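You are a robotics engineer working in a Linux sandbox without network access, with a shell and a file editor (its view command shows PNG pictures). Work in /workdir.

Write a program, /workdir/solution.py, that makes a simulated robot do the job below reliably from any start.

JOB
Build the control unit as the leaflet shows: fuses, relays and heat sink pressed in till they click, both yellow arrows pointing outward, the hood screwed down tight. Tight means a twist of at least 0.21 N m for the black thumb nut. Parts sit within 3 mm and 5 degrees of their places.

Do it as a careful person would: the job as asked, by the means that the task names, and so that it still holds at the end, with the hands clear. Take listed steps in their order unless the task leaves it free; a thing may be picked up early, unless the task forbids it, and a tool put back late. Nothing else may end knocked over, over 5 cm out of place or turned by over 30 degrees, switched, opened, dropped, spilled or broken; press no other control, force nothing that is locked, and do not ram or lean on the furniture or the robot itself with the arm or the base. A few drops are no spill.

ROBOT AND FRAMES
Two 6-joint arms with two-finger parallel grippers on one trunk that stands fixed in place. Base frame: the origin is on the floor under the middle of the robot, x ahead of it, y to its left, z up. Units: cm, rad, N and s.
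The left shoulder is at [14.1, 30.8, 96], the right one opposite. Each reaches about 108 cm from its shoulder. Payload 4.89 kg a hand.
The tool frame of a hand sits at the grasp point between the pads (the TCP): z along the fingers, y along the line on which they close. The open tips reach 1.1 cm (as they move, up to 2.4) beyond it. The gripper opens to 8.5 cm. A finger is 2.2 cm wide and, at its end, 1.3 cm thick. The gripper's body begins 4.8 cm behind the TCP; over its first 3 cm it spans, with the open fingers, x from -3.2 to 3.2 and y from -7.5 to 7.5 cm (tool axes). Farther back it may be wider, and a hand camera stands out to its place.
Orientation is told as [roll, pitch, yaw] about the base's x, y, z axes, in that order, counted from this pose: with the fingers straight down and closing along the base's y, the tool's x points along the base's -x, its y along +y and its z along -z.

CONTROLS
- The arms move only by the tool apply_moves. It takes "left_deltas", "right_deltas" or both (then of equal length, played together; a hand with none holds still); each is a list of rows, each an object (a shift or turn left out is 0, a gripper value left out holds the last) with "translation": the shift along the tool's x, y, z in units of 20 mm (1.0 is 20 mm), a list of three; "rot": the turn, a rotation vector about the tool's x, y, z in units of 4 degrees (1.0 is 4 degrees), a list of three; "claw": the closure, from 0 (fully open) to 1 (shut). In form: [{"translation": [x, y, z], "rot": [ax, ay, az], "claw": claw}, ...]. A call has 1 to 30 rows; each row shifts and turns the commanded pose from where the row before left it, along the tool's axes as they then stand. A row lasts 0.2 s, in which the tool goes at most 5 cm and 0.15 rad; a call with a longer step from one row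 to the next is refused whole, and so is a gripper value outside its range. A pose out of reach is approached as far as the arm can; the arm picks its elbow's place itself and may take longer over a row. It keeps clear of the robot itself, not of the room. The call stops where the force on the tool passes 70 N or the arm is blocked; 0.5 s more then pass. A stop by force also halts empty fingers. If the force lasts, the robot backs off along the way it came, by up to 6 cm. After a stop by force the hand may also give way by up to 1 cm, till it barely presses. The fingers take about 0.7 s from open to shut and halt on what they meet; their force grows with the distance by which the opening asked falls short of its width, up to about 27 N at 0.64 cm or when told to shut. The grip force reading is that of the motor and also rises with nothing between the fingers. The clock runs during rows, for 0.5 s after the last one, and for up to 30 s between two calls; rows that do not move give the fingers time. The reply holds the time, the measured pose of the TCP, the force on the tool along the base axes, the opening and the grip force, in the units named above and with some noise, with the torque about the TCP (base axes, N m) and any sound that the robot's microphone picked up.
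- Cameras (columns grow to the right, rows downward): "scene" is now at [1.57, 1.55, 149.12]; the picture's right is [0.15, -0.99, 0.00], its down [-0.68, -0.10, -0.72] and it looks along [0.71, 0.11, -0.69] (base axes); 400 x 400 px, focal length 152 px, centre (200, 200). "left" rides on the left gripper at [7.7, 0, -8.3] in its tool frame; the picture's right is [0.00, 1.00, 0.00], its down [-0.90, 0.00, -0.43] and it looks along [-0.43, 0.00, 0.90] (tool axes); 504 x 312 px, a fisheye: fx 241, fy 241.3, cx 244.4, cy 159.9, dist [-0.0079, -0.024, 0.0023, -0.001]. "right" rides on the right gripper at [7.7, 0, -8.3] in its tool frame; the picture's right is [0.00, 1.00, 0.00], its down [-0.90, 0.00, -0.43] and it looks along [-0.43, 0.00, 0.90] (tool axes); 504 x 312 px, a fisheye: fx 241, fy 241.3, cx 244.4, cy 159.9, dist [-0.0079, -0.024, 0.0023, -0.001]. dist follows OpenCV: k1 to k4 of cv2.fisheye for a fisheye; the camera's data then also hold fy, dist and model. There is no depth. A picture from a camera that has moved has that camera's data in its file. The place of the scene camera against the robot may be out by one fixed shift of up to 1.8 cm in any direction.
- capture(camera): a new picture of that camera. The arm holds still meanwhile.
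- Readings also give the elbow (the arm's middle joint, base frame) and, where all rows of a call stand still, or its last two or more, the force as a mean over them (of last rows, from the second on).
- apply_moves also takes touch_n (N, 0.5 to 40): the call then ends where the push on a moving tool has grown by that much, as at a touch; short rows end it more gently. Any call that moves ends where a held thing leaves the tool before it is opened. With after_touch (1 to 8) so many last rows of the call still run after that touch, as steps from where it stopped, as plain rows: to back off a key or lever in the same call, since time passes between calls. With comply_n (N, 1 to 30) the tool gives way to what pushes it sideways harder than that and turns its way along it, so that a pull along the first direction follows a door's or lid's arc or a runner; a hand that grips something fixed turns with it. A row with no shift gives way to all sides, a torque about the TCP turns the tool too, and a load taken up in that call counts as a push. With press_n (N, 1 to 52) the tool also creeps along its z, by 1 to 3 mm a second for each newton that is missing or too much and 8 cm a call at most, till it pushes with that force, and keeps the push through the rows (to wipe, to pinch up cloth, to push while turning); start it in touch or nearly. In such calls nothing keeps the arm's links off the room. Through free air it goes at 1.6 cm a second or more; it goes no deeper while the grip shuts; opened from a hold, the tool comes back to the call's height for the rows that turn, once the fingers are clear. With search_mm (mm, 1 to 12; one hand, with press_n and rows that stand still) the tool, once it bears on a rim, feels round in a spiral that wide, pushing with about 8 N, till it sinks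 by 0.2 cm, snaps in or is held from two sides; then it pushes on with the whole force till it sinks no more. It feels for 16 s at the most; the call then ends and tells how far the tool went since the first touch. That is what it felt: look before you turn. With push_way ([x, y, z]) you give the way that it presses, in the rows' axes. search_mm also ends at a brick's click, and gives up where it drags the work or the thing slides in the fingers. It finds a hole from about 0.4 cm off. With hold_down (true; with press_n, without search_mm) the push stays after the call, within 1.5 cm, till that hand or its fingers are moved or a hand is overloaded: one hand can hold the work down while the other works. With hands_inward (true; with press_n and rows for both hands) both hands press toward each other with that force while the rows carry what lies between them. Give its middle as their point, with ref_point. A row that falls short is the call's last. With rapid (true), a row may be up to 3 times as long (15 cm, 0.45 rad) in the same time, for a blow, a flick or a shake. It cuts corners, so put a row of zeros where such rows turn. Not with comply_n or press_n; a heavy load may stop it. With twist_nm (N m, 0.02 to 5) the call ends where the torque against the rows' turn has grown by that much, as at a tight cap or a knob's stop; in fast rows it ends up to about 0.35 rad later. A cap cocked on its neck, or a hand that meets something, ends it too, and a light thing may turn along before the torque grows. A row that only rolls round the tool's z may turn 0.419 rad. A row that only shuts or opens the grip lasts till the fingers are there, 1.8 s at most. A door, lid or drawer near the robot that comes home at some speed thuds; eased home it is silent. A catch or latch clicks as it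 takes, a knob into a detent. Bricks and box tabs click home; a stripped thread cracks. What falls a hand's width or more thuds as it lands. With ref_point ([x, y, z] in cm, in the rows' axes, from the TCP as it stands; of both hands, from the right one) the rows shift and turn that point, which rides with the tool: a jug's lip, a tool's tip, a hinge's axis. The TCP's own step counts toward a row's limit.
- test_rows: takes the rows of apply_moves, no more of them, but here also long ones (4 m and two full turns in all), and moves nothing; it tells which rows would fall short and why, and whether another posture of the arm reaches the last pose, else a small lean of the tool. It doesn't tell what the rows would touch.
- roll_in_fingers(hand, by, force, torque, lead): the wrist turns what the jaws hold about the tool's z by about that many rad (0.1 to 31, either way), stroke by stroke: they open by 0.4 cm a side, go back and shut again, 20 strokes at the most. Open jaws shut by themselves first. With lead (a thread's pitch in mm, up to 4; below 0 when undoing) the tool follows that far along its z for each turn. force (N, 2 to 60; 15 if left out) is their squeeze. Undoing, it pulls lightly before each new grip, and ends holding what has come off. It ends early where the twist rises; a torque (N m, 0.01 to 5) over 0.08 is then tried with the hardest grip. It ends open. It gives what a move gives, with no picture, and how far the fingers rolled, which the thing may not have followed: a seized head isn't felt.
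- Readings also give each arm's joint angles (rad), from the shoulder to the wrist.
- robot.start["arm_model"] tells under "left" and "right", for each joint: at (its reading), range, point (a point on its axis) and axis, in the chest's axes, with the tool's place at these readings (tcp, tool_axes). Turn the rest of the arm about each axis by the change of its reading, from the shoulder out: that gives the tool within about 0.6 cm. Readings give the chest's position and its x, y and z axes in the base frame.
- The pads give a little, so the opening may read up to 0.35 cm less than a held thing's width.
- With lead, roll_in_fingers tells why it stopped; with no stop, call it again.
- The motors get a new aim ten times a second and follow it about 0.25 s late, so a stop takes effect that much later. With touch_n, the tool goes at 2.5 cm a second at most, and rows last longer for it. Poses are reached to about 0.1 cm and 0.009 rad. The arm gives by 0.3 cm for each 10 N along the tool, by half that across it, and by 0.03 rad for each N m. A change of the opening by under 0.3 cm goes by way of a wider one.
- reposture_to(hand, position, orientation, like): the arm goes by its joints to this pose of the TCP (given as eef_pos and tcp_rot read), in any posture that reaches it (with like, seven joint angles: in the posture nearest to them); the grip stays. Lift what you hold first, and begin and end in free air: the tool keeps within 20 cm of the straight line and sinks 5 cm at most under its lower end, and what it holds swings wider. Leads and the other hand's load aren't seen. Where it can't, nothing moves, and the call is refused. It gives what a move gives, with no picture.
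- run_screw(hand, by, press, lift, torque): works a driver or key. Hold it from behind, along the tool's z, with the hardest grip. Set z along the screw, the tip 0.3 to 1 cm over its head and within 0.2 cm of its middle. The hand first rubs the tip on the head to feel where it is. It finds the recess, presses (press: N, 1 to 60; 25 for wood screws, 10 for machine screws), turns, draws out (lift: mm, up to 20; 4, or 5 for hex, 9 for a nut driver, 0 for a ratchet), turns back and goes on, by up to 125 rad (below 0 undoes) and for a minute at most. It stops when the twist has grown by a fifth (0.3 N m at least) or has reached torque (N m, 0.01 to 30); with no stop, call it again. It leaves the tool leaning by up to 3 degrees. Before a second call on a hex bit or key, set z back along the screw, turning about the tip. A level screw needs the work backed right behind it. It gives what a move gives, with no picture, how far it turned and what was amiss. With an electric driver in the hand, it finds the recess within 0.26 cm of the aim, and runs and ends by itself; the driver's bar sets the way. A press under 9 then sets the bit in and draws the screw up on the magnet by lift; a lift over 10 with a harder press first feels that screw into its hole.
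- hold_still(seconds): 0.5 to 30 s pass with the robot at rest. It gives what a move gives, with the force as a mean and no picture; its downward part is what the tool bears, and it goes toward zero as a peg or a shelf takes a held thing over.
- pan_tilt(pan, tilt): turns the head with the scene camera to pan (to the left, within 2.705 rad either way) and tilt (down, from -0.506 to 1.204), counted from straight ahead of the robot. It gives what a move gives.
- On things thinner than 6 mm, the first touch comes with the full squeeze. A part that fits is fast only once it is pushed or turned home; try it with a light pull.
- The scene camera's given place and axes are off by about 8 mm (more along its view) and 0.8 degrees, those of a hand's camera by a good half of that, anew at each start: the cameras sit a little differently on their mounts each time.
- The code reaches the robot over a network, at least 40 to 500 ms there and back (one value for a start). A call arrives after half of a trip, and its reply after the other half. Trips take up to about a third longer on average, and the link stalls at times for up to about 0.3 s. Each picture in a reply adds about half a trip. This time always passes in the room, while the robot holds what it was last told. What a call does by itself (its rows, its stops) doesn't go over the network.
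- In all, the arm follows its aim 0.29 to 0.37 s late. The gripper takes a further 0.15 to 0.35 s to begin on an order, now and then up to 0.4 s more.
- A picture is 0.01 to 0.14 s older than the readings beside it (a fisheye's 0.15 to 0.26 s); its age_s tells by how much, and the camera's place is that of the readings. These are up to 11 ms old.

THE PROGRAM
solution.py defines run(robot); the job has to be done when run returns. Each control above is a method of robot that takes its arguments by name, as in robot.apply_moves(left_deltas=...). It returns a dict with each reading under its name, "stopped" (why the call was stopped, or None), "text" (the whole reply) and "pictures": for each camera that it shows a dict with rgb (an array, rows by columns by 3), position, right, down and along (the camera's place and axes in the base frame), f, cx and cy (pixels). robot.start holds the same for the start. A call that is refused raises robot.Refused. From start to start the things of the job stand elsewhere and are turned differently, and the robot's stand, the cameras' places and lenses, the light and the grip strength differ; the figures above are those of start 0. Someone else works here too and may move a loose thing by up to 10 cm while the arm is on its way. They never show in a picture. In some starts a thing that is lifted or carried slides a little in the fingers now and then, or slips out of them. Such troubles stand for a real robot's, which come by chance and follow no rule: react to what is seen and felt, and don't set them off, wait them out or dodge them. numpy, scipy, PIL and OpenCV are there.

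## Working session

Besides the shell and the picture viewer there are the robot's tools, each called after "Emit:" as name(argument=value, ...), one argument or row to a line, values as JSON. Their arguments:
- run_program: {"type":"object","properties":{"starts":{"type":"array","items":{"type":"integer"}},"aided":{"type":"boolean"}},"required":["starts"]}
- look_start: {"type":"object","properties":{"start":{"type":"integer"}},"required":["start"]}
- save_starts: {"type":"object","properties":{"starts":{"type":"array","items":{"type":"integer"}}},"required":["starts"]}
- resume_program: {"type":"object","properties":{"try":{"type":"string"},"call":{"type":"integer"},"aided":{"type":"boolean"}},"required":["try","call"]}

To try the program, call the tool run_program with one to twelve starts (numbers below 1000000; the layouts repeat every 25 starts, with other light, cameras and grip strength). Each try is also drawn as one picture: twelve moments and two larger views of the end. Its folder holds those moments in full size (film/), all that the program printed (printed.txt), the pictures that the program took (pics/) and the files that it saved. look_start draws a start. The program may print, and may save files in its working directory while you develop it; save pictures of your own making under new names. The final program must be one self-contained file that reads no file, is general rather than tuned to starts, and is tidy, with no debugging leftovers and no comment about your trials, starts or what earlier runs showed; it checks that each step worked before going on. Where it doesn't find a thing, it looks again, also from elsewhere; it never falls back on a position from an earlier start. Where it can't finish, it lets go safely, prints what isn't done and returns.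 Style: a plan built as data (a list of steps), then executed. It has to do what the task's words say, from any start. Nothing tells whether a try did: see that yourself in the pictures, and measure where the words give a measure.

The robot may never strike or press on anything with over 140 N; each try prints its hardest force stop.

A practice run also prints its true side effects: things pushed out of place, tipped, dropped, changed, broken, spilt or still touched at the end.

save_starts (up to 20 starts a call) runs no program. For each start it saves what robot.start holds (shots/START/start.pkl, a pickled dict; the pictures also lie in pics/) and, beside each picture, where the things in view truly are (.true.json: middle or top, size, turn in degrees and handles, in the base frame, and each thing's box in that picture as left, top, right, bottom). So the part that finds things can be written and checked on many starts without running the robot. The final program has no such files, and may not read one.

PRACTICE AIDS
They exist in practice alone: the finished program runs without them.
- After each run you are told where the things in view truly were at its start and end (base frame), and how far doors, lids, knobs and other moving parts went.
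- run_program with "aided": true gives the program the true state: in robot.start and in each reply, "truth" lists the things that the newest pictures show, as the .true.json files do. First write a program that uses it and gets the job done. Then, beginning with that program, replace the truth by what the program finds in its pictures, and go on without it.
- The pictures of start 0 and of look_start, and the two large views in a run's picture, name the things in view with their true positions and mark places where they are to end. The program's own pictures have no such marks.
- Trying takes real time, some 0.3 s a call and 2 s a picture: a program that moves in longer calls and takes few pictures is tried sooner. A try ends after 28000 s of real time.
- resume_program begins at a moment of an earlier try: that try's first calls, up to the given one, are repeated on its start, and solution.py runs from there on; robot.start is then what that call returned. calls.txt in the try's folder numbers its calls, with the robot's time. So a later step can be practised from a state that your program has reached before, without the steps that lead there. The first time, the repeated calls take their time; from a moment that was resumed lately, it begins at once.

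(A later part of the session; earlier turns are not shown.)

```bash
cd /workdir && cat src/g_builder.py
```

```text
# ---------------------------------------------------------------- the plan

# A kind of part, the thing that takes it, its pose there, and how it is made fast.
Step = collections.namedtuple("Step", "kind host seat finish")

PLAN = [
    *[Step("spacer", "chassis", flat(*place, PLATE_TOP), "set") for place in STUDS],
    Step("board", "chassis", flat(0, 0, PLATE_TOP + SPACER_HEIGHT), "set"),
    *[Step("fuse", "board", flat(*place, 1.11), "click") for place in FUSE_CLIPS],
    Step("sink", "board", flat(*SINK_SOCKET, BOARD_TOP), "click"),
    *[Step("relay", "board", flat(*place, BOARD_TOP), "click") for place in RELAY_SOCKETS],
    Step("inlet", "chassis", flat(*INLET_POCKET, PLATE_TOP), "set"),
    Step("fan", "chassis", flat(*FAN_POCKET, PLATE_TOP, np.pi), "set"),
    Step("hood", "chassis", flat(0, 0, PLATE_TOP), "set"),
    *[Step("nut", "hood", flat(*place, HOOD_TOP), "screw") for place in PILLARS],
]

# Where the fingertips go in the part's frame, its widths along y and x (None: not to be gripped so),
# and how far above its seat it is clear of what guides it in.
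Handling = collections.namedtuple("Handling", "tips widths entry")

HANDLING = {
    "spacer": Handling((0, 0, 0.35), (1.18, None), 2.17),
    "board": Handling((-0.6, 0, 1.1), (2.8, None), 0.97),
    "fuse": Handling((0, 0, -0.35), (1.0, None), 0.6),
    "sink": Handling((0, 0, 1.15), (2.2, 3.0), 0.46),
    "relay": Handling((0, 0, 1.35), (2.1, 2.8), 0.57),
    "inlet": Handling((0, 0, 1.5), (5.0, 2.0), 0.93),
    "fan": Handling((0, 0, 3.2), (5.0, 1.5), 1.09),
    "hood": Handling((0, 0, 7.5), (1.14, None), 1.65),
    "nut": Handling((0, 0, 0.8), (2.76, None), 1.41),
}

# The tool's pose in the part's frame, the width between the pads, and how far the fingers lean along the pads.
Grasp = collections.namedtuple("Grasp", "tool width lean")

LEANS = (0, 0.2, -0.2, 0.35, -0.35, 0.5, -0.5, 0.65, -0.65, 0.78, -0.78)
HIGH = 112.0        # the TCP's height for moves before the bench is known
HOME = {"set": 0.35, "screw": 1.6}
PUSHES = {"set": (7, 9), "click": (9, 14, 19), "screw": (5,)}
PROBES = [(0, 0), (0.15, 0), (-0.15, 0), (0, 0.12), (0, -0.12), (0.3, 0), (-0.3, 0)]
MARGIN = 1.5        # kept from all things while travelling


def raised(T, height):
    return frame((0, 0, height)) @ T


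def lean_of(T):
    return np.arccos(np.clip(-T[2, 2], -1, 1))


def headroom(thing):
    """How far the hand must rise from its grasp for the fingertips to pass over the thing."""
    return thing.shape.extent[2] - HANDLING[thing.kind].tips[2] + 0.8


def symmetries(kind):
    return np.arange(0, 2 * np.pi - 0.01, PERIOD.get(kind, 2 * np.pi) or np.pi / 12)


def drawback(grasp):
    return 3 * lean_of(grasp.tool) - abs(grasp.lean) + 0.1 * grasp.width


@functools.lru_cache(None)
def grasps(kind):
    """The ways to grip a part, the plainest first. Round bars may also be gripped from the side."""
    tips, widths, _ = HANDLING[kind]
    turns = symmetries(kind) if PERIOD.get(kind) == 0 else (0, np.pi)
    rolls = {"fuse": (0, 0.2, -0.2), "hood": (0, 0.2, -0.2, 0.4, -0.4, 0.6, -0.6)}.get(kind, (0,))
    bar = frame((0, 0, HANDLE_HEIGHT if kind == "hood" else 0))
    found = []
    for yaw, width in zip((0, np.pi / 2), widths):
        for angle, roll, lean in itertools.product(turns if width else (), rolls, LEANS):
            corner = np.copysign(1.1, lean)           # the pad's lowest corner stays at the height of the tips
            tool = (bar @ nudge((0, 0, 0, roll, 0, 0)) @ inv(bar) @ frame(tips, hand_axes(yaw + angle))
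                    @ nudge((corner - 1.3 * lean, 0, 0, 0, -lean, 0)) @ frame((-corner, 0, -fingertip(width))))
            found.append(Grasp(tool, width, lean))
    return sorted(found, key=drawback)


class Builder:
    """Carries out the steps of the plan."""

    def __init__(self, robot):
        self.robot = robot
        self.arms = [Arm(robot, side) for side in ("left", "right")]
        self.scene = self.fitter = self.busy = None

    # ------------------------------------------------------------ getting about

    def gap(self, arm, T):
        balls = arm.balls(T, arm.opening, arm.load, arm.hold)
        return min(self.scene.clearance(balls), (balls[:, 2] - balls[:, 3]).min() - self.scene.level)

    def passable(self, arm, start, goal, margin):
        return all(arm.spare_reach(T) > 0.1 and self.gap(arm, T) > margin for T in arm.between(start, goal, 1.5, 0.15)[::-1])

    def route(self, arm, goal):
        """The lowest clear way to goal, or None."""
        start = arm.pose
        tight = [min(MARGIN, self.gap(arm, T)) - 0.15 for T in (start, goal)]
        if self.passable(arm, start, goal, MARGIN):
            return [goal]
        for pull in (0, 8, 18, 30):
            for height in max(start[2, 3], goal[2, 3]) + np.array([0, 1.5, 3, 5, 8, 11, 15, 20, 26]):
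                up, over = (arm.drawn_in(raised(T, height - T[2, 3])) for T in (start, goal))
                way = [up] + [arm.drawn_in(T, pull) for T in (up, over) if pull] + [over, goal]
                margins = [tight[0]] + [min(*tight) if pull and i != 1 else MARGIN for i in range(len(way) - 2)] + [tight[1]]
                if all(self.passable(arm, *leg) for leg in zip([start] + way, way, margins)):
                    return way
        return None

    def travel(self, arm, goal):
        if self.busy not in (None, arm):
            self.park(self.busy)
        self.busy = arm
        way = self.route(arm, goal)
        if way is None:
            raise Trouble("no clear way for the %s hand" % arm.side)
        arm.go(*way, step=3.0, rest=3)

    def park(self, arm):
        side = np.sign(arm.shoulder[1])
        self.busy = arm
        self.travel(arm, frame((42, 36 * side, 108), hand_axes(0)))
        self.busy = None

    def viewpoint(self, arm, target, distance, yaw, lean=(0, 0)):
        """The tool pose whose camera looks at target from this far."""
        camera = frame(rotation=hand_axes(yaw, lean)) @ CAMERA_MOUNT
        return frame(target - camera[:3, 2] * distance - camera[:3, 3], hand_axes(yaw, lean))

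    def usable(self, arm, T):
        return arm.spare_reach(T) > 0.7 and self.gap(arm, T) > MARGIN + 0.3

    # ------------------------------------------------------------ finding things

    def face_bench(self):
        picture, (pan, tilt) = self.robot.start["pictures"]["scene"], self.robot.start["head pan, tilt"]
        for swing in (0.4, -0.4, 0.9, -0.9, None):
            bench = find_bench(picture)
            if bench is not None:
                return Scene(*bench)
            if swing is not None:
                self.robot.pan_tilt(pan=pan + swing, tilt=tilt)
                picture = self.robot.capture(camera="scene")["pictures"]["scene"]
        raise Trouble("the bench is not in sight")

    def overview(self, stations, height, inward, swing=0.0):
        """Pictures from above at these places along the bench."""
        scene, views = self.scene, []
        for along in stations:
            place = put(scene.bench, (along, inward - scene.size[1] / 2, height - scene.level))
            T = frame(place, hand_axes(heading(scene.bench) + np.pi / 2 + swing))
            arm = min(self.arms, key=lambda arm: arm.stretch(T) - 8 * (arm is self.busy))
            if self.usable(arm, arm.drawn_in(T)):
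                self.travel(arm, arm.drawn_in(T))
                views.append(arm.look())
        return views

    def survey(self):
        self.scene = self.face_bench()
        for arm in self.arms:
            arm.go(raised(arm.pose, HIGH - arm.pose[2, 3]), rest=0)
        self.park(self.arms[1])
        self.busy = self.arms[0]
        tag("survey")  #D
        views = self.overview((-36, -12, 12, 36), HIGH, 15)
        self.scene.measure_bench(views)
        self.scene.find_leaflet(views)
        self.scene.notice(views)
        audit(self, "survey")  #D
        chassis = self.find("chassis")[0]
        self.scene.wall = chassis.pose @ flat(0, 52, 0)
        self.fitter = min(self.arms, key=lambda arm: arm.stretch(frame(chassis.place, DOWN)))
        self.calibrate(self.fitter)
        chassis.fitted = True

    def find(self, kind):
        """The loose things of this kind; where none is known, the bench is searched again."""
        for height, inward, swing in ((100, 22, 0.0), (98, 10, 0.5), (98, 28, -0.5), (HIGH, 22, 0.0)):
            if self.scene.loose(kind):
                break
            tag("search")  #D
            for along in (-42, -21, 0, 21, 42):
                self.scene.notice(self.overview([along], height, inward, swing))
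            audit(self, "search")  #D
        if not self.scene.loose(kind):
            raise Trouble("no %s is in sight" % kind)
        return self.scene.loose(kind)

    def calibrate(self, arm):
        """Finds how the camera sits on its mount, from pictures of the chassis taken all round it."""
        scene, chassis, views = self.scene, self.scene.all("chassis")[0], []
        tag("calibrate")  #D
        outward = arm.posture(frame(chassis.place, DOWN))[0]
        for swing, lean, distance in ((0, (0, 0), 42), (0, (0.1, 0.5), 25), (0, (0.1, -0.5), 25), (-1.5, (0, 0), 25),
                                      (0, (0.4, 0), 28), (1.5, (0, 0), 25), (2.6, (0, 0), 25)):
            options = [arm.drawn_in(self.viewpoint(arm, chassis.place, distance + more, outward + swing, turn((0, 0, outward))[:2, :2] @ lean))
                       for more in (0, 4, 8)]
            for T in [T for T in options if self.usable(arm, T)][:1]:
                self.travel(arm, T)
                views.append(arm.look())
        others = scene.near(chassis, 30) + [chassis][:0]
        start, lens = chassis.pose, arm.lens

        def model(x, view):
            return start @ flat(*x[6:]), view.given @ lens @ nudge(x[:6])

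        known = any(other.calibrated for other in self.arms)
        spread = [0.6] * 3 + [0.01] * 3 + ([0.3, 0.3, 0, 0.01] if known else [1.5, 1.5, 0.5, 0.05])
        x = solve(chassis.shape, views, model, spread, others, (12, 10, 8, 6, 4, 3, 2, 1.5))
        arm.lens, chassis.pose = lens @ nudge(x[:6]), model(x, views[0])[0]
        quality = match(chassis.shape, chassis.pose, views, others)
        log("calibration", arm.side, x, quality, len(views))  #D
        if quality < 0.3:
            arm.lens, chassis.pose = lens, start
            raise Trouble("the pictures of the chassis do not agree")
        arm.calibrated = True
        for thing in scene.things:
            if thing is not chassis:
                thing.pose = raised(thing.pose, chassis.place[2] - scene.level)
        scene.level = chassis.place[2]

    # ------------------------------------------------------------ picking up

    def comfort(self, arm, thing, pose, grasp, slack):
        """How well the hand fits round the thing at this pose; below zero where it does not."""
        T = pose @ grasp.tool
        if min(arm.spare_reach(T), arm.spare_reach(raised(T, 4))) < 0.5:
            return -10
        balls = arm.balls(T, grasp.width + slack)
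        own = (thing.shape.distance(put(inv(pose), balls[:, :3])) - balls[:, 3]).min()
        large = balls[balls[:, 3] > 1]
        gap = min(self.scene.clearance(balls, [thing]), (large[:, 2] - large[:, 3]).min() - self.scene.level - 1, 10 * own + 0.5)
        return gap + 0.1 if gap < -0.1 else min(gap + 0.1, 0.9) + 0.03 * (np.pi - abs(arm.roll(T)))

    def seat_of(self, step):
        return self.scene.all(step.host)[0].pose @ step.seat

    def best_turn(self, arm, thing, step, grasp):
        """Of the turns in which the thing fits its seat, the best for the hand: (comfort, turn)."""
        seat = self.seat_of(step)
        return max((self.comfort(arm, thing, seat @ flat(0, 0, 0, angle), grasp, 0.4), angle) for angle in symmetries(thing.kind))

    def best_grasp(self, arm, thing, step=None, pose=None, slack=1.2):
        """The arm's best grasp of the thing, or None. Given a step, it must also serve to fit the thing."""
        best, placing = (-np.inf, None), None
        for grasp in grasps(thing.kind):
            if 2 - drawback(grasp) < best[0] or (step and grasp.lean and thing.kind != "hood"):
                continue
            picking = self.comfort(arm, thing, thing.pose if pose is None else pose, grasp, slack)
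            if picking > 0:
                if placing is None or thing.period:
                    placing = self.best_turn(arm, thing, step, grasp)[0] if step else 1
                if placing > 0 and picking + placing - drawback(grasp) > best[0]:
                    best = picking + placing - drawback(grasp), grasp
        return best[1]

    def free_spot(self, arm, step):
        """The nearest pose on the mat where arm can leave its load for the fitting hand."""
        thing, scene, grasp = arm.load, self.scene, Grasp(inv(arm.hold), arm.width, 0)
        x, y, _ = (arm.pose @ arm.hold)[:3, 3]
        yaw = heading(arm.pose @ arm.hold)
        shifts = [(0, 0)] + [reach * unit(angle) for reach in range(2, 50, 2) for angle in np.linspace(0, 2 * np.pi, 6 + 2 * reach)[1:]]
        spots = [(np.hypot(*shift) + 8 * abs(swing), *shift, swing) for shift in shifts for swing in (0, 0.5, -0.5, 1.1, -1.1)]
        for _, dx, dy, swing in sorted(spots):
            pose = flat(x + dx, y + dy, scene.level + (0.5 if thing.kind == "fuse" else 0), yaw + swing)
            balls = np.c_[put(pose, thing.shape.balls[:, :3]), thing.shape.balls[:, 3]]
            if (self.fitter.stretch(frame(pose[:3, 3] + (0, 0, HANDLING[thing.kind].tips[2] + 10), DOWN)) < self.fitter.span - 1.5
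                    and scene.inside_bench(balls[:, :3]).min() > 4 and scene.clearance(balls) > 2.5
                    and self.comfort(arm, thing, pose, grasp, 2) > 0.6 and self.best_grasp(self.fitter, thing, step, pose, 3)):
                return pose
        raise Trouble("there is no room to put the %s down" % thing.kind)

    def release(self, arm, pose, slack):
        thing = arm.load
        arm.grip(arm.width + slack)
        thing.pose, arm.load = pose, None
        self.scene.things.append(thing)
        arm.go(raised(arm.pose, headroom(thing) + 0.7), step=1.0, rest=0)

    def put_down(self, arm, step):
        spot = self.free_spot(arm, step)
        log("spot", spot[:3, 3], heading(spot))  #D
        self.travel(arm, raised(spot, MARGIN + 0.3) @ inv(arm.hold))
        arm.move(raised(spot, -1.0) @ inv(arm.hold), step=0.3, touch_n=4)
        log("down", pose_error(arm.pose @ arm.hold, spot))  #D
        self.release(arm, spot, 1.6)

    def pick(self, arm, thing, step=None):
        """Takes the thing, looking at it twice on the way."""
        scene = self.scene
        if not arm.calibrated:
            self.calibrate(arm)
        tag("hover " + thing.kind)  #D
        hover = thing.pose @ self.best_grasp(arm, thing, step).tool
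        for lift in range(9, 30, 3):
            if self.usable(arm, arm.drawn_in(raised(hover, lift))):
                break
        self.travel(arm, arm.drawn_in(raised(hover, lift)))
        scene.notice([arm.look()])
        audit(self, "hover")  #D
        choice = thing in scene.things and self.best_grasp(arm, thing, step)
        if not choice:
            raise Trouble("the %s is not where it was" % thing.kind)
        grasp, width, _ = choice
        arm.grip(width + 1.6)
        clear = headroom(thing)
        log('grasp', arm.side, width, lean_of(grasp), arm.roll(thing.pose @ grasp))  #D
        self.travel(arm, raised(thing.pose @ grasp, clear))
        tag("close " + thing.kind)  #D
        pose, quality = scene.track(thing, [arm.look()], 0.4, 0.05)
        log("close look", quality, pose_error(thing.pose, pose), versus(thing.kind, pose))  #D
        if quality < 0.2:
            raise Trouble("the %s is not where it was" % thing.kind)
        thing.pose = pose
        arm.correct(arm.pose, raised(pose @ grasp, arm.pose[2, 3] - (pose @ grasp)[2, 3]))
        arm.go(raised(arm.pose, (pose @ grasp)[2, 3] - arm.pose[2, 3]), step=0.5, touch_n=6)
        arm.grip(0)
        log("gripped", arm.opening, arm.force, pose_error(arm.pose, pose @ grasp))  #D
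        if abs(arm.opening + 0.15 - width) > 0.35:
            raise Trouble("the fingers did not close on the %s" % thing.kind)
        slide = put(inv(pose @ grasp), arm.pose[:3, 3]) * (1, 0, 1)
        arm.load, arm.hold, arm.width = thing, inv(grasp @ frame(slide)), width
        scene.things.remove(thing)
        arm.go(raised(arm.pose, 2.0), step=1.0)
        tag("held " + thing.kind)  #D
        self.check_hold(arm, arm.look())

    def check_hold(self, arm, view):
        """Notices where the load has slid in the fingers."""
        thing = arm.load
        if arm.opening < arm.width - 0.5:
            raise Trouble("the %s has slipped out" % thing.kind)
        thing.pose = view.tool @ arm.hold
        keep(hold=arm.hold, kind=thing.kind, lens=arm.lens)  #D
        pads = view.tool @ frame((0, 0, fingertip(arm.width) - 0.5))
        poses = [pads @ nudge((0, 0, 0, 0, pitch, 0)) @ inv(pads) @ thing.pose for pitch in (0, -0.05, 0.05, -0.1, 0.1)]
        pose = scan(thing.shape, poses, [view], 0.5, ways=view.tool[:3, [0, 2]].T)[0]
        pose = refine(thing.shape, pose, [view], (0.1, 0.03, 0.1, 0, 0.03, 0.005), about=pads)
        same = refine(thing.shape, thing.pose, [view], (0.02, 0.02, 0.02, 0, 0.003, 0.003), about=pads)
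        qualities = [match(thing.shape, T, [view]) for T in (same, pose)]
        log("hold", arm.opening, np.array(qualities), pose_error(arm.hold, inv(view.tool) @ pose), versus(thing.kind, thing.pose, view.tool))  #D
        if qualities[1] > qualities[0] + 0.12:
            brag("SLID")  #D
            thing.pose, arm.hold = pose, inv(view.tool) @ pose

    # ------------------------------------------------------------ fitting

    def follow_unit(self, step, view, more=()):
        """Measures where the thing that takes this step's part stands now."""
        host = self.scene.all(step.host)[0]
        others = [thing for thing in self.scene.near(host) if thing.fitted] + list(more)
        pose, quality = self.scene.track(host, [view], 0.3, 0.01, others)
        log("host", quality, pose_error(host.pose, pose), versus(host.kind, pose))  #D
        if quality < 0.3:
            pose, quality = self.scene.track(host, [view], 1.2, 0.12, others)
            log("host wide", quality, pose_error(host.pose, pose), versus(host.kind, pose))  #D
            brag("WIDE")  #D
        if quality < 0.25:
            raise Trouble("the %s is not where it was" % step.host)
        self.scene.shift_unit(pose @ inv(host.pose))

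    def align(self, arm, step, angle):
        """Brings the load straight over its seat, by pictures that show both."""
        for _ in range(4):
            view = arm.look()
            self.check_hold(arm, view)
            self.follow_unit(step, view, [arm.load])
            goal = raised(self.seat_of(step), self.above_seat(arm, step)) @ flat(0, 0, 0, angle)
            log("align", pose_error(arm.load.pose, goal))  #D
            if not arm.correct(arm.load.pose, goal):
                break

    def above_seat(self, arm, step):
        return (arm.pose @ arm.hold)[2, 3] - self.seat_of(step)[2, 3]

    def push_home(self, arm, step):
        """Lowers the load and pushes it; tells whether it is home."""
        def home():
            return "snap" in arm.sounds if step.finish == "click" else self.above_seat(arm, step) < HOME[step.finish]

        arm.sounds = ""
        stop = arm.move(raised(arm.pose, -self.above_seat(arm, step) - 0.4), step=0.2, touch_n=4)
        log("lowered", stop, self.above_seat(arm, step), arm.force, brief(arm.reply))  #D
        brag("t%.2f" % self.above_seat(arm, step))  #D
        for force in PUSHES[step.finish]:
            if not home():
                stop = arm.press(force, 12)
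                log("pressed", force, stop, self.above_seat(arm, step), arm.force, brief(arm.reply))  #D
                brag("p%.2f" % self.above_seat(arm, step))  #D
        return home()

    def screw_down(self, arm, step):
        for _ in range(9):
            arm.note(self.robot.roll_in_fingers(hand=arm.side, by=5.2, force=15, torque=0.3, lead=2.5))
            log("rolled", self.above_seat(arm, step), arm.force, arm.reply["stopped"], brief(arm.reply))  #D
            tag("rolled nut"); arm.look(); log(versus("nut", self.seat_of(step)))  #D
            brag("r%.2f" % self.above_seat(arm, step))  #D
            if arm.reply["stopped"]:
                break

    def fit(self, arm, step):
        thing, entry = arm.load, HANDLING[step.kind].entry
        angle = self.best_turn(arm, thing, step, Grasp(inv(arm.hold), arm.width, 0))[1]
        tag("seat " + thing.kind)  #D
        goal = self.seat_of(step) @ flat(0, 0, 0, angle) @ inv(arm.hold)
        for lift in entry + 0.7 + np.arange(12):
            if self.gap(arm, raised(goal, lift)) > 0.2:
                break
        self.travel(arm, raised(goal, lift))
        self.align(arm, step, angle)
        if lift > entry + 1:
            arm.go(raised(arm.pose, entry + 0.7 - self.above_seat(arm, step)), step=0.5, touch_n=6, rest=3)
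            self.align(arm, step, angle)
        aligned = arm.pose
        for offset in PROBES:
            if any(offset):
                brag("probe")  #D
                tag("stuck " + thing.kind); arm.look(); log(versus(thing.kind, self.seat_of(step), arm.pose))  #D
                arm.go(raised(arm.pose, aligned[2, 3] - arm.pose[2, 3]), step=0.5, rest=0)
                self.align(arm, step, angle)
                arm.go(arm.pose @ frame((*offset, 0)), step=0.5, rest=3)
            if self.push_home(arm, step):
                break
        else:
            raise Trouble("the %s does not go in" % thing.kind)
        if step.finish == "screw":
            self.screw_down(arm, step)
        thing.fitted = True
        self.release(arm, self.seat_of(step) @ flat(0, 0, 0, angle), 0.4)
        self.inspect(arm, step, thing)

    def inspect(self, arm, step, thing):
        self.travel(arm, arm.drawn_in(raised(arm.pose, 5)))
        arm.grip(FULL_OPENING)
        tag("done " + thing.kind)  #D
        view = arm.look()
        self.follow_unit(step, view)
        others = self.scene.near(thing)
        keep(pose=thing.pose, kind=thing.kind, lens=arm.lens)  #D
        pose = refine(thing.shape, thing.pose, [view], (0.05, 0.05, 0.4, 0.05, 0.05, 0.02), others)
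        log("done", match(thing.shape, pose, [view], others), pose_error(thing.pose, pose), versus(thing.kind, thing.pose), arm.sounds)  #D
        if thing.kind in ARROWED: log("arrow", arrow_way(view, thing))  #D

    def recover(self, step):
        arm = self.busy
        if arm.load and arm.opening > arm.width - 0.5:
            arm.go(raised(arm.pose, 3), step=1.0)
            self.put_down(arm, step)
        else:
            lost, arm.load = arm.load, None
            arm.grip(arm.opening + 1)
            arm.go(raised(arm.pose, 3), step=1.0)
            if lost: after_slip(self, arm, lost)  #D
        arm.grip(FULL_OPENING)

    def take(self, step):
        """Picks up a part for this step; one that cannot go straight to its seat is first put within easy reach."""
        things = sorted(self.find(step.kind), key=lambda thing: np.linalg.norm(thing.place - self.seat_of(step)[:3, 3]))
        arms = sorted(self.arms, key=lambda arm: arm is not self.fitter)
        for arm, thing in itertools.product(arms if step.kind == "hood" else arms[:1], things):
            if self.best_grasp(arm, thing, step):
                self.pick(arm, thing, step)
                return arm
        for arm, thing in itertools.product(arms, things):
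            if self.best_grasp(arm, thing):
                self.pick(arm, thing)
                self.put_down(arm, step)
                self.pick(self.fitter, thing, step)
                return self.fitter
        raise Trouble("the %s is out of reach" % step.kind)

    def carry_out(self, step):
        self.fit(self.take(step), step)


def run(robot):
    builder = Builder(robot)
    builder.survey()
    for number, step in enumerate(PLAN):
        if checkpoint(builder, number): continue  #D
        for attempt in range(4):
            try:
                builder.carry_out(step)
                break
            except Trouble as trouble:
                log("TROUBLE", trouble); brag("TROUBLE(%s)" % str(trouble)[:50])  #D
                if attempt == 3:
                    raise
                builder.recover(step)
    builder.park(builder.fitter)
```

```bash
cd /workdir && cat dev.py; cat show.py; cat dl.py; cat tl.py
```

```text
# ================= development logging (not part of the final program)
import pickle as _pk, time as _time, traceback as _tb, base64 as _b64, zlib as _zl
np.set_printoptions(precision=3, suppress=True, linewidth=220)
LOG = []; SEEN = {}; STATES = {}
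FILL = False
STOP_AT = 99
NAMES = {'board':'control board','spacer':'white spacer','fan':'cooling fan','inlet':'mains inlet','hood':'clear hood','fuse':'cartridge fuse','relay':'plug-in relay','sink':'heat sink','nut':'black thumb nut','rest':'fuse rest','chassis':'steel chassis','leaflet':'leaflet'}
KIND = {v: k for k, v in NAMES.items()}
def truthing(t):
    k = KIND.get(t['name'])
    if not k: return None
    T = flat(*t['centre'][:2], t['centre'][2] if k == 'fuse' else t['foot_top_z'][0], np.radians(t['yaw']) + (np.pi if k == 'fan' else 0))
    if k == 'leaflet': T = T @ flat(0, -9.65, 0)
    u = Thing(k, T); u.tilt = t.get('tilt', 0); return u
def _fmt(a):
    if isinstance(a, (float, np.floating)): return '%.3f' % a
    return str(a)
def log(*a):
    t = ' '.join(map(_fmt, a)).replace("the force on the tool changed by as much as was asked; the commanded pose now lies on the row's line, as far along as the tool got", 'TOUCH')
    for side in ('left', 'right'): t = t.replace(side + '_wrist_torque', 'tq').replace(side + '_gripper_width', 'w').replace(side + '_finger_force', 'ff').replace(side + '_mean force', 'mf').replace(' (%s hand)' % side, '')
    LINES.append('[%d %.0fs %s] %s' % (SPY.n, SPY.last.get('clock', 0), SPY.tag, t))
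LINES = []; BRAG = []; ONLY = None
def brag(t): BRAG.append(t)
def keep(**k): LOG[-1].setdefault('kept', {}).update(k)
def after_slip(builder, arm, lost):
    tag('slip'); place = (arm.pose @ arm.hold)[:3, 3] * (1, 1, 0) + (0, 0, builder.scene.level + 1)
    arm.grip(FULL_OPENING); arm.look()
    out = arm.posture(frame(place, DOWN))[0]
    for swing in (0, 1.6, -1.6):
        for more in (0, 4, 8):
            T = arm.drawn_in(builder.viewpoint(arm, place, 22 + more, out + swing))
            if builder.usable(arm, T):
                builder.travel(arm, T); arm.look(); keep(lens=arm.lens, place=place, things=[(t.kind, t.pose, t.fitted) for t in builder.scene.things], kind=lost.kind, hold=arm.hold); break
    c = [t for t in SPY.truth or [] if KIND.get(t['name']) == lost.kind and not any(k.kind == lost.kind and np.linalg.norm(k.place[:2] - t['centre'][:2]) < 1 for k in builder.scene.things)]
    if not c: brag('not seen'); raise Done()
    t = min(c, key=lambda t: np.linalg.norm(t['centre'] - place)); u = truthing(t)
    local = put(inv(builder.scene.all('chassis')[0].pose), t['centre'])
    log('slipped', t, place, local); brag('fell %s tilt %s' % (local.round(1), t.get('tilt')))
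    if u.tilt > 10 and u.kind != 'fuse': raise Done()
    builder.scene.things.append(u)
def tag(t): SPY.tag = t
def brief(reply):
    plain = ('clock', 'eef_pos', 'tcp_rot', 'wrist_force', 'joint', 'elbow', 'chest', 'head pan', 'truth')
    other = 'right_' if SPY.side == 'left' else 'left_'
    return ' | '.join(l for l in reply['text'].split('\n') if not any(p in l.split(':')[0] for p in plain) and not l.startswith(other) and not l.startswith('stopped in row'))
def versus(kind, pose, tool=None):
    c = [u for u in map(truthing, SPY.truth or []) if u and u.kind == kind]
    if not c: return ''
    u = min(c, key=lambda u: np.linalg.norm(u.place - pose[:3, 3]))
    return 'truth-est %s yaw %.1f tilt %s' % (((u.place - pose[:3, 3]) @ (np.eye(3) if tool is None else tool[:3, :3])).round(2), np.degrees(wrap(heading(u.pose) - heading(pose), u.period or 1e-9)), u.tilt)
def audit(builder, what):
    scene = builder.scene
    T = [u for u in map(truthing, SEEN.values()) if u]; SEEN.clear()
    out = []; used = set()
    for u in T:
        c = [t for t in scene.things if t.kind == u.kind and np.linalg.norm(t.place[:2] - u.place[:2]) < 2.5]
        if c:
            t = min(c, key=lambda t: np.linalg.norm(t.place - u.place)); used.add(t); d = np.linalg.norm(t.place[:2] - u.place[:2]); a = np.degrees(wrap(heading(u.pose) - heading(t.pose), u.period or 1e-9))
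            if what == 'survey' or d > 0.6 or abs(a) > 6: out.append('%s %.1f/%.0f' % (u.kind, d, a))
        else:
            out.append('**MISSED %s %s' % (u.kind, u.place.round(1)))
            if what == 'survey': brag('missed-' + u.kind)
            if FILL and what == 'survey': scene.things.append(u)
    if T and what == 'survey': out += ['**EXTRA %s %s' % (t.kind, t.place.round(1)) for t in scene.things if t not in used and t not in T]
    counts = collections.Counter(t.kind for t in scene.things)
    if out or not T: log(what, '; '.join(out), dict(counts) if what != 'hover' or not T else '')
class Done(BaseException): pass
def checkpoint(builder, number):
    if ONLY and PLAN[number].kind not in ONLY: return True
    STATES[number] = dict(call=SPY.n, level=builder.scene.level, bench=builder.scene.bench, size=builder.scene.size, lens=[a.lens for a in builder.arms], things=[(t.kind, t.pose, t.fitted) for t in builder.scene.things])
    LINES.append('======== step %d %s cpu %.0f' % (number, PLAN[number].kind, _time.process_time())); brag('|' + PLAN[number].kind[:3])
    SEEN.clear()
    if number >= STOP_AT: raise Done()
class Spy:
    def __init__(s, robot):
        s._r = robot; s.start = robot.start; s.Refused = robot.Refused; s.last = robot.start; s.n = 0; s.pics = 0; s.tag = ''; s.calls = []; s.truth = None; s.side = 'left'
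    def __getattr__(s, name):
        f = getattr(s._r, name)
        def call(**kw):
            r = f(**kw); s.n += 1
            if name == 'capture':
                s.pics += 1
                p = r['pictures'][kw['camera']]
                LOG.append(dict(n=s.n, tag=s.tag, hand=kw['camera'], pic={k: v for k, v in p.items() if k != 'rgb'}, truth=r.get('truth'),
                                last={k: v for k, v in s.last.items() if k not in ('pictures', 'arm_model', 'truth')}))
                s.truth = r.get('truth')
                for t in s.truth or []: SEEN[(t['name'], round(t['centre'][0]), round(t['centre'][1]))] = t
            else:
                s.last = r; s.side = kw.get('hand') or ('left' if 'left_deltas' in kw else 'right')
                s.calls.append(dict(n=s.n, tag=s.tag, name=name, kw={k: (len(v) if 'deltas' in k else v) for k, v in kw.items()}, r={k: v for k, v in r.items() if k not in ('pictures', 'truth')}))
                extra = [k for k in r if 'sound' in k or 'heard' in k]
                if extra: log('SOUND', {k: r[k] for k in extra}); brag(str(r[extra[0]]))
            return r
        return call
_run = run
def run(robot):
    global SPY
    SPY = Spy(robot); t0 = _time.time(); c0 = _time.process_time()
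    try:
        _run(SPY)
    except Done:
        pass
    except Exception:
        LINES.append(_tb.format_exc()); brag('CRASH ' + _tb.format_exc()[-300:])
    finally:
        _pk.dump(dict(log=LOG, calls=SPY.calls, states=STATES, start={k: v for k, v in SPY.start.items() if k not in ('pictures', 'truth')}), open('log.pkl', 'wb'))
        open('dev.txt', 'w').write('\n'.join(LINES) + '\n'); print(' '.join(BRAG))
        print('real %.0f s, cpu %.0f s, calls %d, pictures %d, clock %s' % (_time.time() - t0, _time.process_time() - c0, SPY.n, SPY.pics, SPY.last.get('clock')))
"""python show.py RUN n1 n2 ... : zoomed pictures by call number"""
import sys
from dl import *
d=load(sys.argv[1]); o=dict(a.split('=') for a in sys.argv[2:] if '=' in a); ns=[int(a) for a in sys.argv[2:] if '=' not in a]
h=int(o.get('h',110)); S=int(o.get('s',480)); cy=int(o.get('cy',175)); cx=int(o.get('cx',246))
ims=[]
for n in ns:
    l=min(d['log'],key=lambda l:abs(l['n']-n)); f=S/(2*h)
    im=cv2.warpAffine(l['pic']['rgb'],np.array([[f,0,S/2-f*cx],[0,f,S/2-f*cy]]),(S,S),flags=cv2.INTER_CUBIC)
    cv2.putText(im,'%d %s'%(l['n'],l['tag']),(4,16),0,0.55,(255,0,0),2); ims.append(im)
m(ims,o.get('out','/tmp/a.png'),int(o.get('cols',4)))
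import pickle,glob,cv2,numpy as np,os
def load(run):
    if not os.path.isdir(run): run=glob.glob('/workdir/runs/'+run+'*')[0]
    d=pickle.load(open(run+'/log.pkl','rb'))
    fs=[f for f in sorted(glob.glob(run+'/pics/*.png'),key=lambda f:int(os.path.basename(f).split('_')[0])) if not os.path.basename(f).startswith('000')]
    for l,f in zip(d['log'],fs):
        assert l['hand'] in os.path.basename(f),(f,l['hand'])
        l['pic']['rgb']=np.ascontiguousarray(cv2.imread(f)[...,::-1]); l['file']=f
    return d
def m(ims,out,cols=3):
    ims=list(ims)
    while len(ims)%cols: ims.append(ims[0]*0)
    cv2.imwrite(out,np.vstack([np.hstack(ims[i:i+cols]) for i in range(0,len(ims),cols)])[...,::-1])
import glob,pickle,json,sys,time
for f in sorted(glob.glob('/workdir/src/*.py')): exec(compile(open(f).read(),f,'exec'))
from dl import load,m
np.set_printoptions(precision=3,suppress=True,linewidth=200)
class FakeArm:
    def __init__(s,lens=None): s.lens=np.eye(4) if lens is None else nudge(np.array(lens)); s.opening=8.5; s.calibrated=lens is not None
def mkview(l,arms):
    a=arms[l['hand']]; a.opening=l['last'][l['hand']+'_gripper_width']; v=View(a,l['pic']); v.log=l; return v
NAMES={'board':'control board','spacer':'white spacer','fan':'cooling fan','inlet':'mains inlet','hood':'clear hood','fuse':'cartridge fuse','relay':'plug-in relay','sink':'heat sink','nut':'black thumb nut','rest':'fuse rest','chassis':'steel chassis','leaflet':'leaflet'}
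KIND={v:k for k,v in NAMES.items()}
def truthing(t):
    k=KIND.get(t['name'])
    if not k: return None
    T=flat(*t['centre'][:2],t['centre'][2] if k=='fuse' else t['foot_top_z'][0],np.radians(t['yaw']))
    if k=='leaflet': T=T@flat(0,-9.65,0)
    return Thing(k,T)
def draw(view,things,size=None,S=500,others=(),at=None):
    uvs=[visible_edges(t.shape,t.pose,view,[o for o in others if o is not t])[1] for t in things]; uv=np.vstack(uvs+[np.zeros((0,2))])
    if at is not None: c=np.array(at); h=size
    elif len(uv): c=(uv.min(0)+uv.max(0))/2; h=size or (np.ptp(uv,axis=0).max()/2+8)
    else: c=view.centre; h=160
    f=S/(2*h); M=np.array([[f,0,S/2-f*c[0]],[0,f,S/2-f*c[1]]])
    im=cv2.warpAffine(view.data['rgb'],M,(S,S),flags=cv2.INTER_CUBIC)
    for k,uv in enumerate(uvs):
        for a in uv@M[:,:2].T+M[:,2]: cv2.circle(im,tuple(map(int,np.round(a))),1,[(255,0,0),(0,255,255),(255,0,255)][k%3],-1)
    return im

def report(scene,truth):
    T=[t for t in map(truthing,truth) if t]; used=set(); out=[]
    for t in scene.things:
        c=[(np.linalg.norm(t.place[:2]-u.place[:2]),i) for i,u in enumerate(T) if u.kind==t.kind]
        d,i=min(c) if c else (99,0)
        if d<2.5:
            used.add(i); out.append('%s %.1f/%.0f e%.1f'%(t.kind,d,np.degrees(wrap(heading(t.pose)-heading(T[i].pose)+(np.pi if t.kind=='fan' else 0),t.period or 1e-9)),t.evidence))
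        else: out.append('**FALSE %s %s e%.2f'%(t.kind,t.place.round(1),t.evidence))
    out+=['**MISSED %s %s'%(u.kind,u.place.round(1)) for i,u in enumerate(T) if i not in used]
    return '; '.join(out)
def alltruth(L):
    seen={}
    for l in L:
        for t in l['truth'] or []: seen[(t['name'],round(t['centre'][0]),round(t['centre'][1]))]=t
    return list(seen.values())
def log(*a): pass
def tag(*a): pass
def brag(*a): pass
def keep(**a): pass
class FakeRobot:
    def __init__(s,n): s.start=pickle.load(open(f'/workdir/shots/{n}/start.pkl','rb'))
def layout(n):
    seen={}
    for f in glob.glob(f'/workdir/shots/{n}/**/*.true.json',recursive=True):
        d=json.load(open(f)); d=d if isinstance(d,list) else d.get('things',d.get('truth'))
        for t in d: seen[(t['name'],tuple(t['centre']))]=t
    out=[u for u in map(truthing,seen.values()) if u]
    for u in out:
        if u.kind=='fan': u.pose=u.pose@flat(0,0,0,np.pi)
    return out
def fake_builder(n):
    b=Builder(FakeRobot(n)); b.scene=sc=Scene(*find_bench(b.robot.start['pictures']['scene']))
    sc.things=layout(n)
    if not sc.all('chassis'): sc.things.append(Thing('chassis',flat(74.7,26,74,-np.pi/2) if n not in (14,21) else flat(73.3,-38.4,74,-np.pi/4)))
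    ch=sc.all('chassis')[0]; ch.fitted=True
    if not sc.all('leaflet'): sc.things.append(Thing('leaflet',ch.pose@flat(8,31.5,0)))
    sc.wall=ch.pose@flat(0,52,0)
    b.fitter=min(b.arms,key=lambda a:a.stretch(frame(ch.place,DOWN)))
    return b
```

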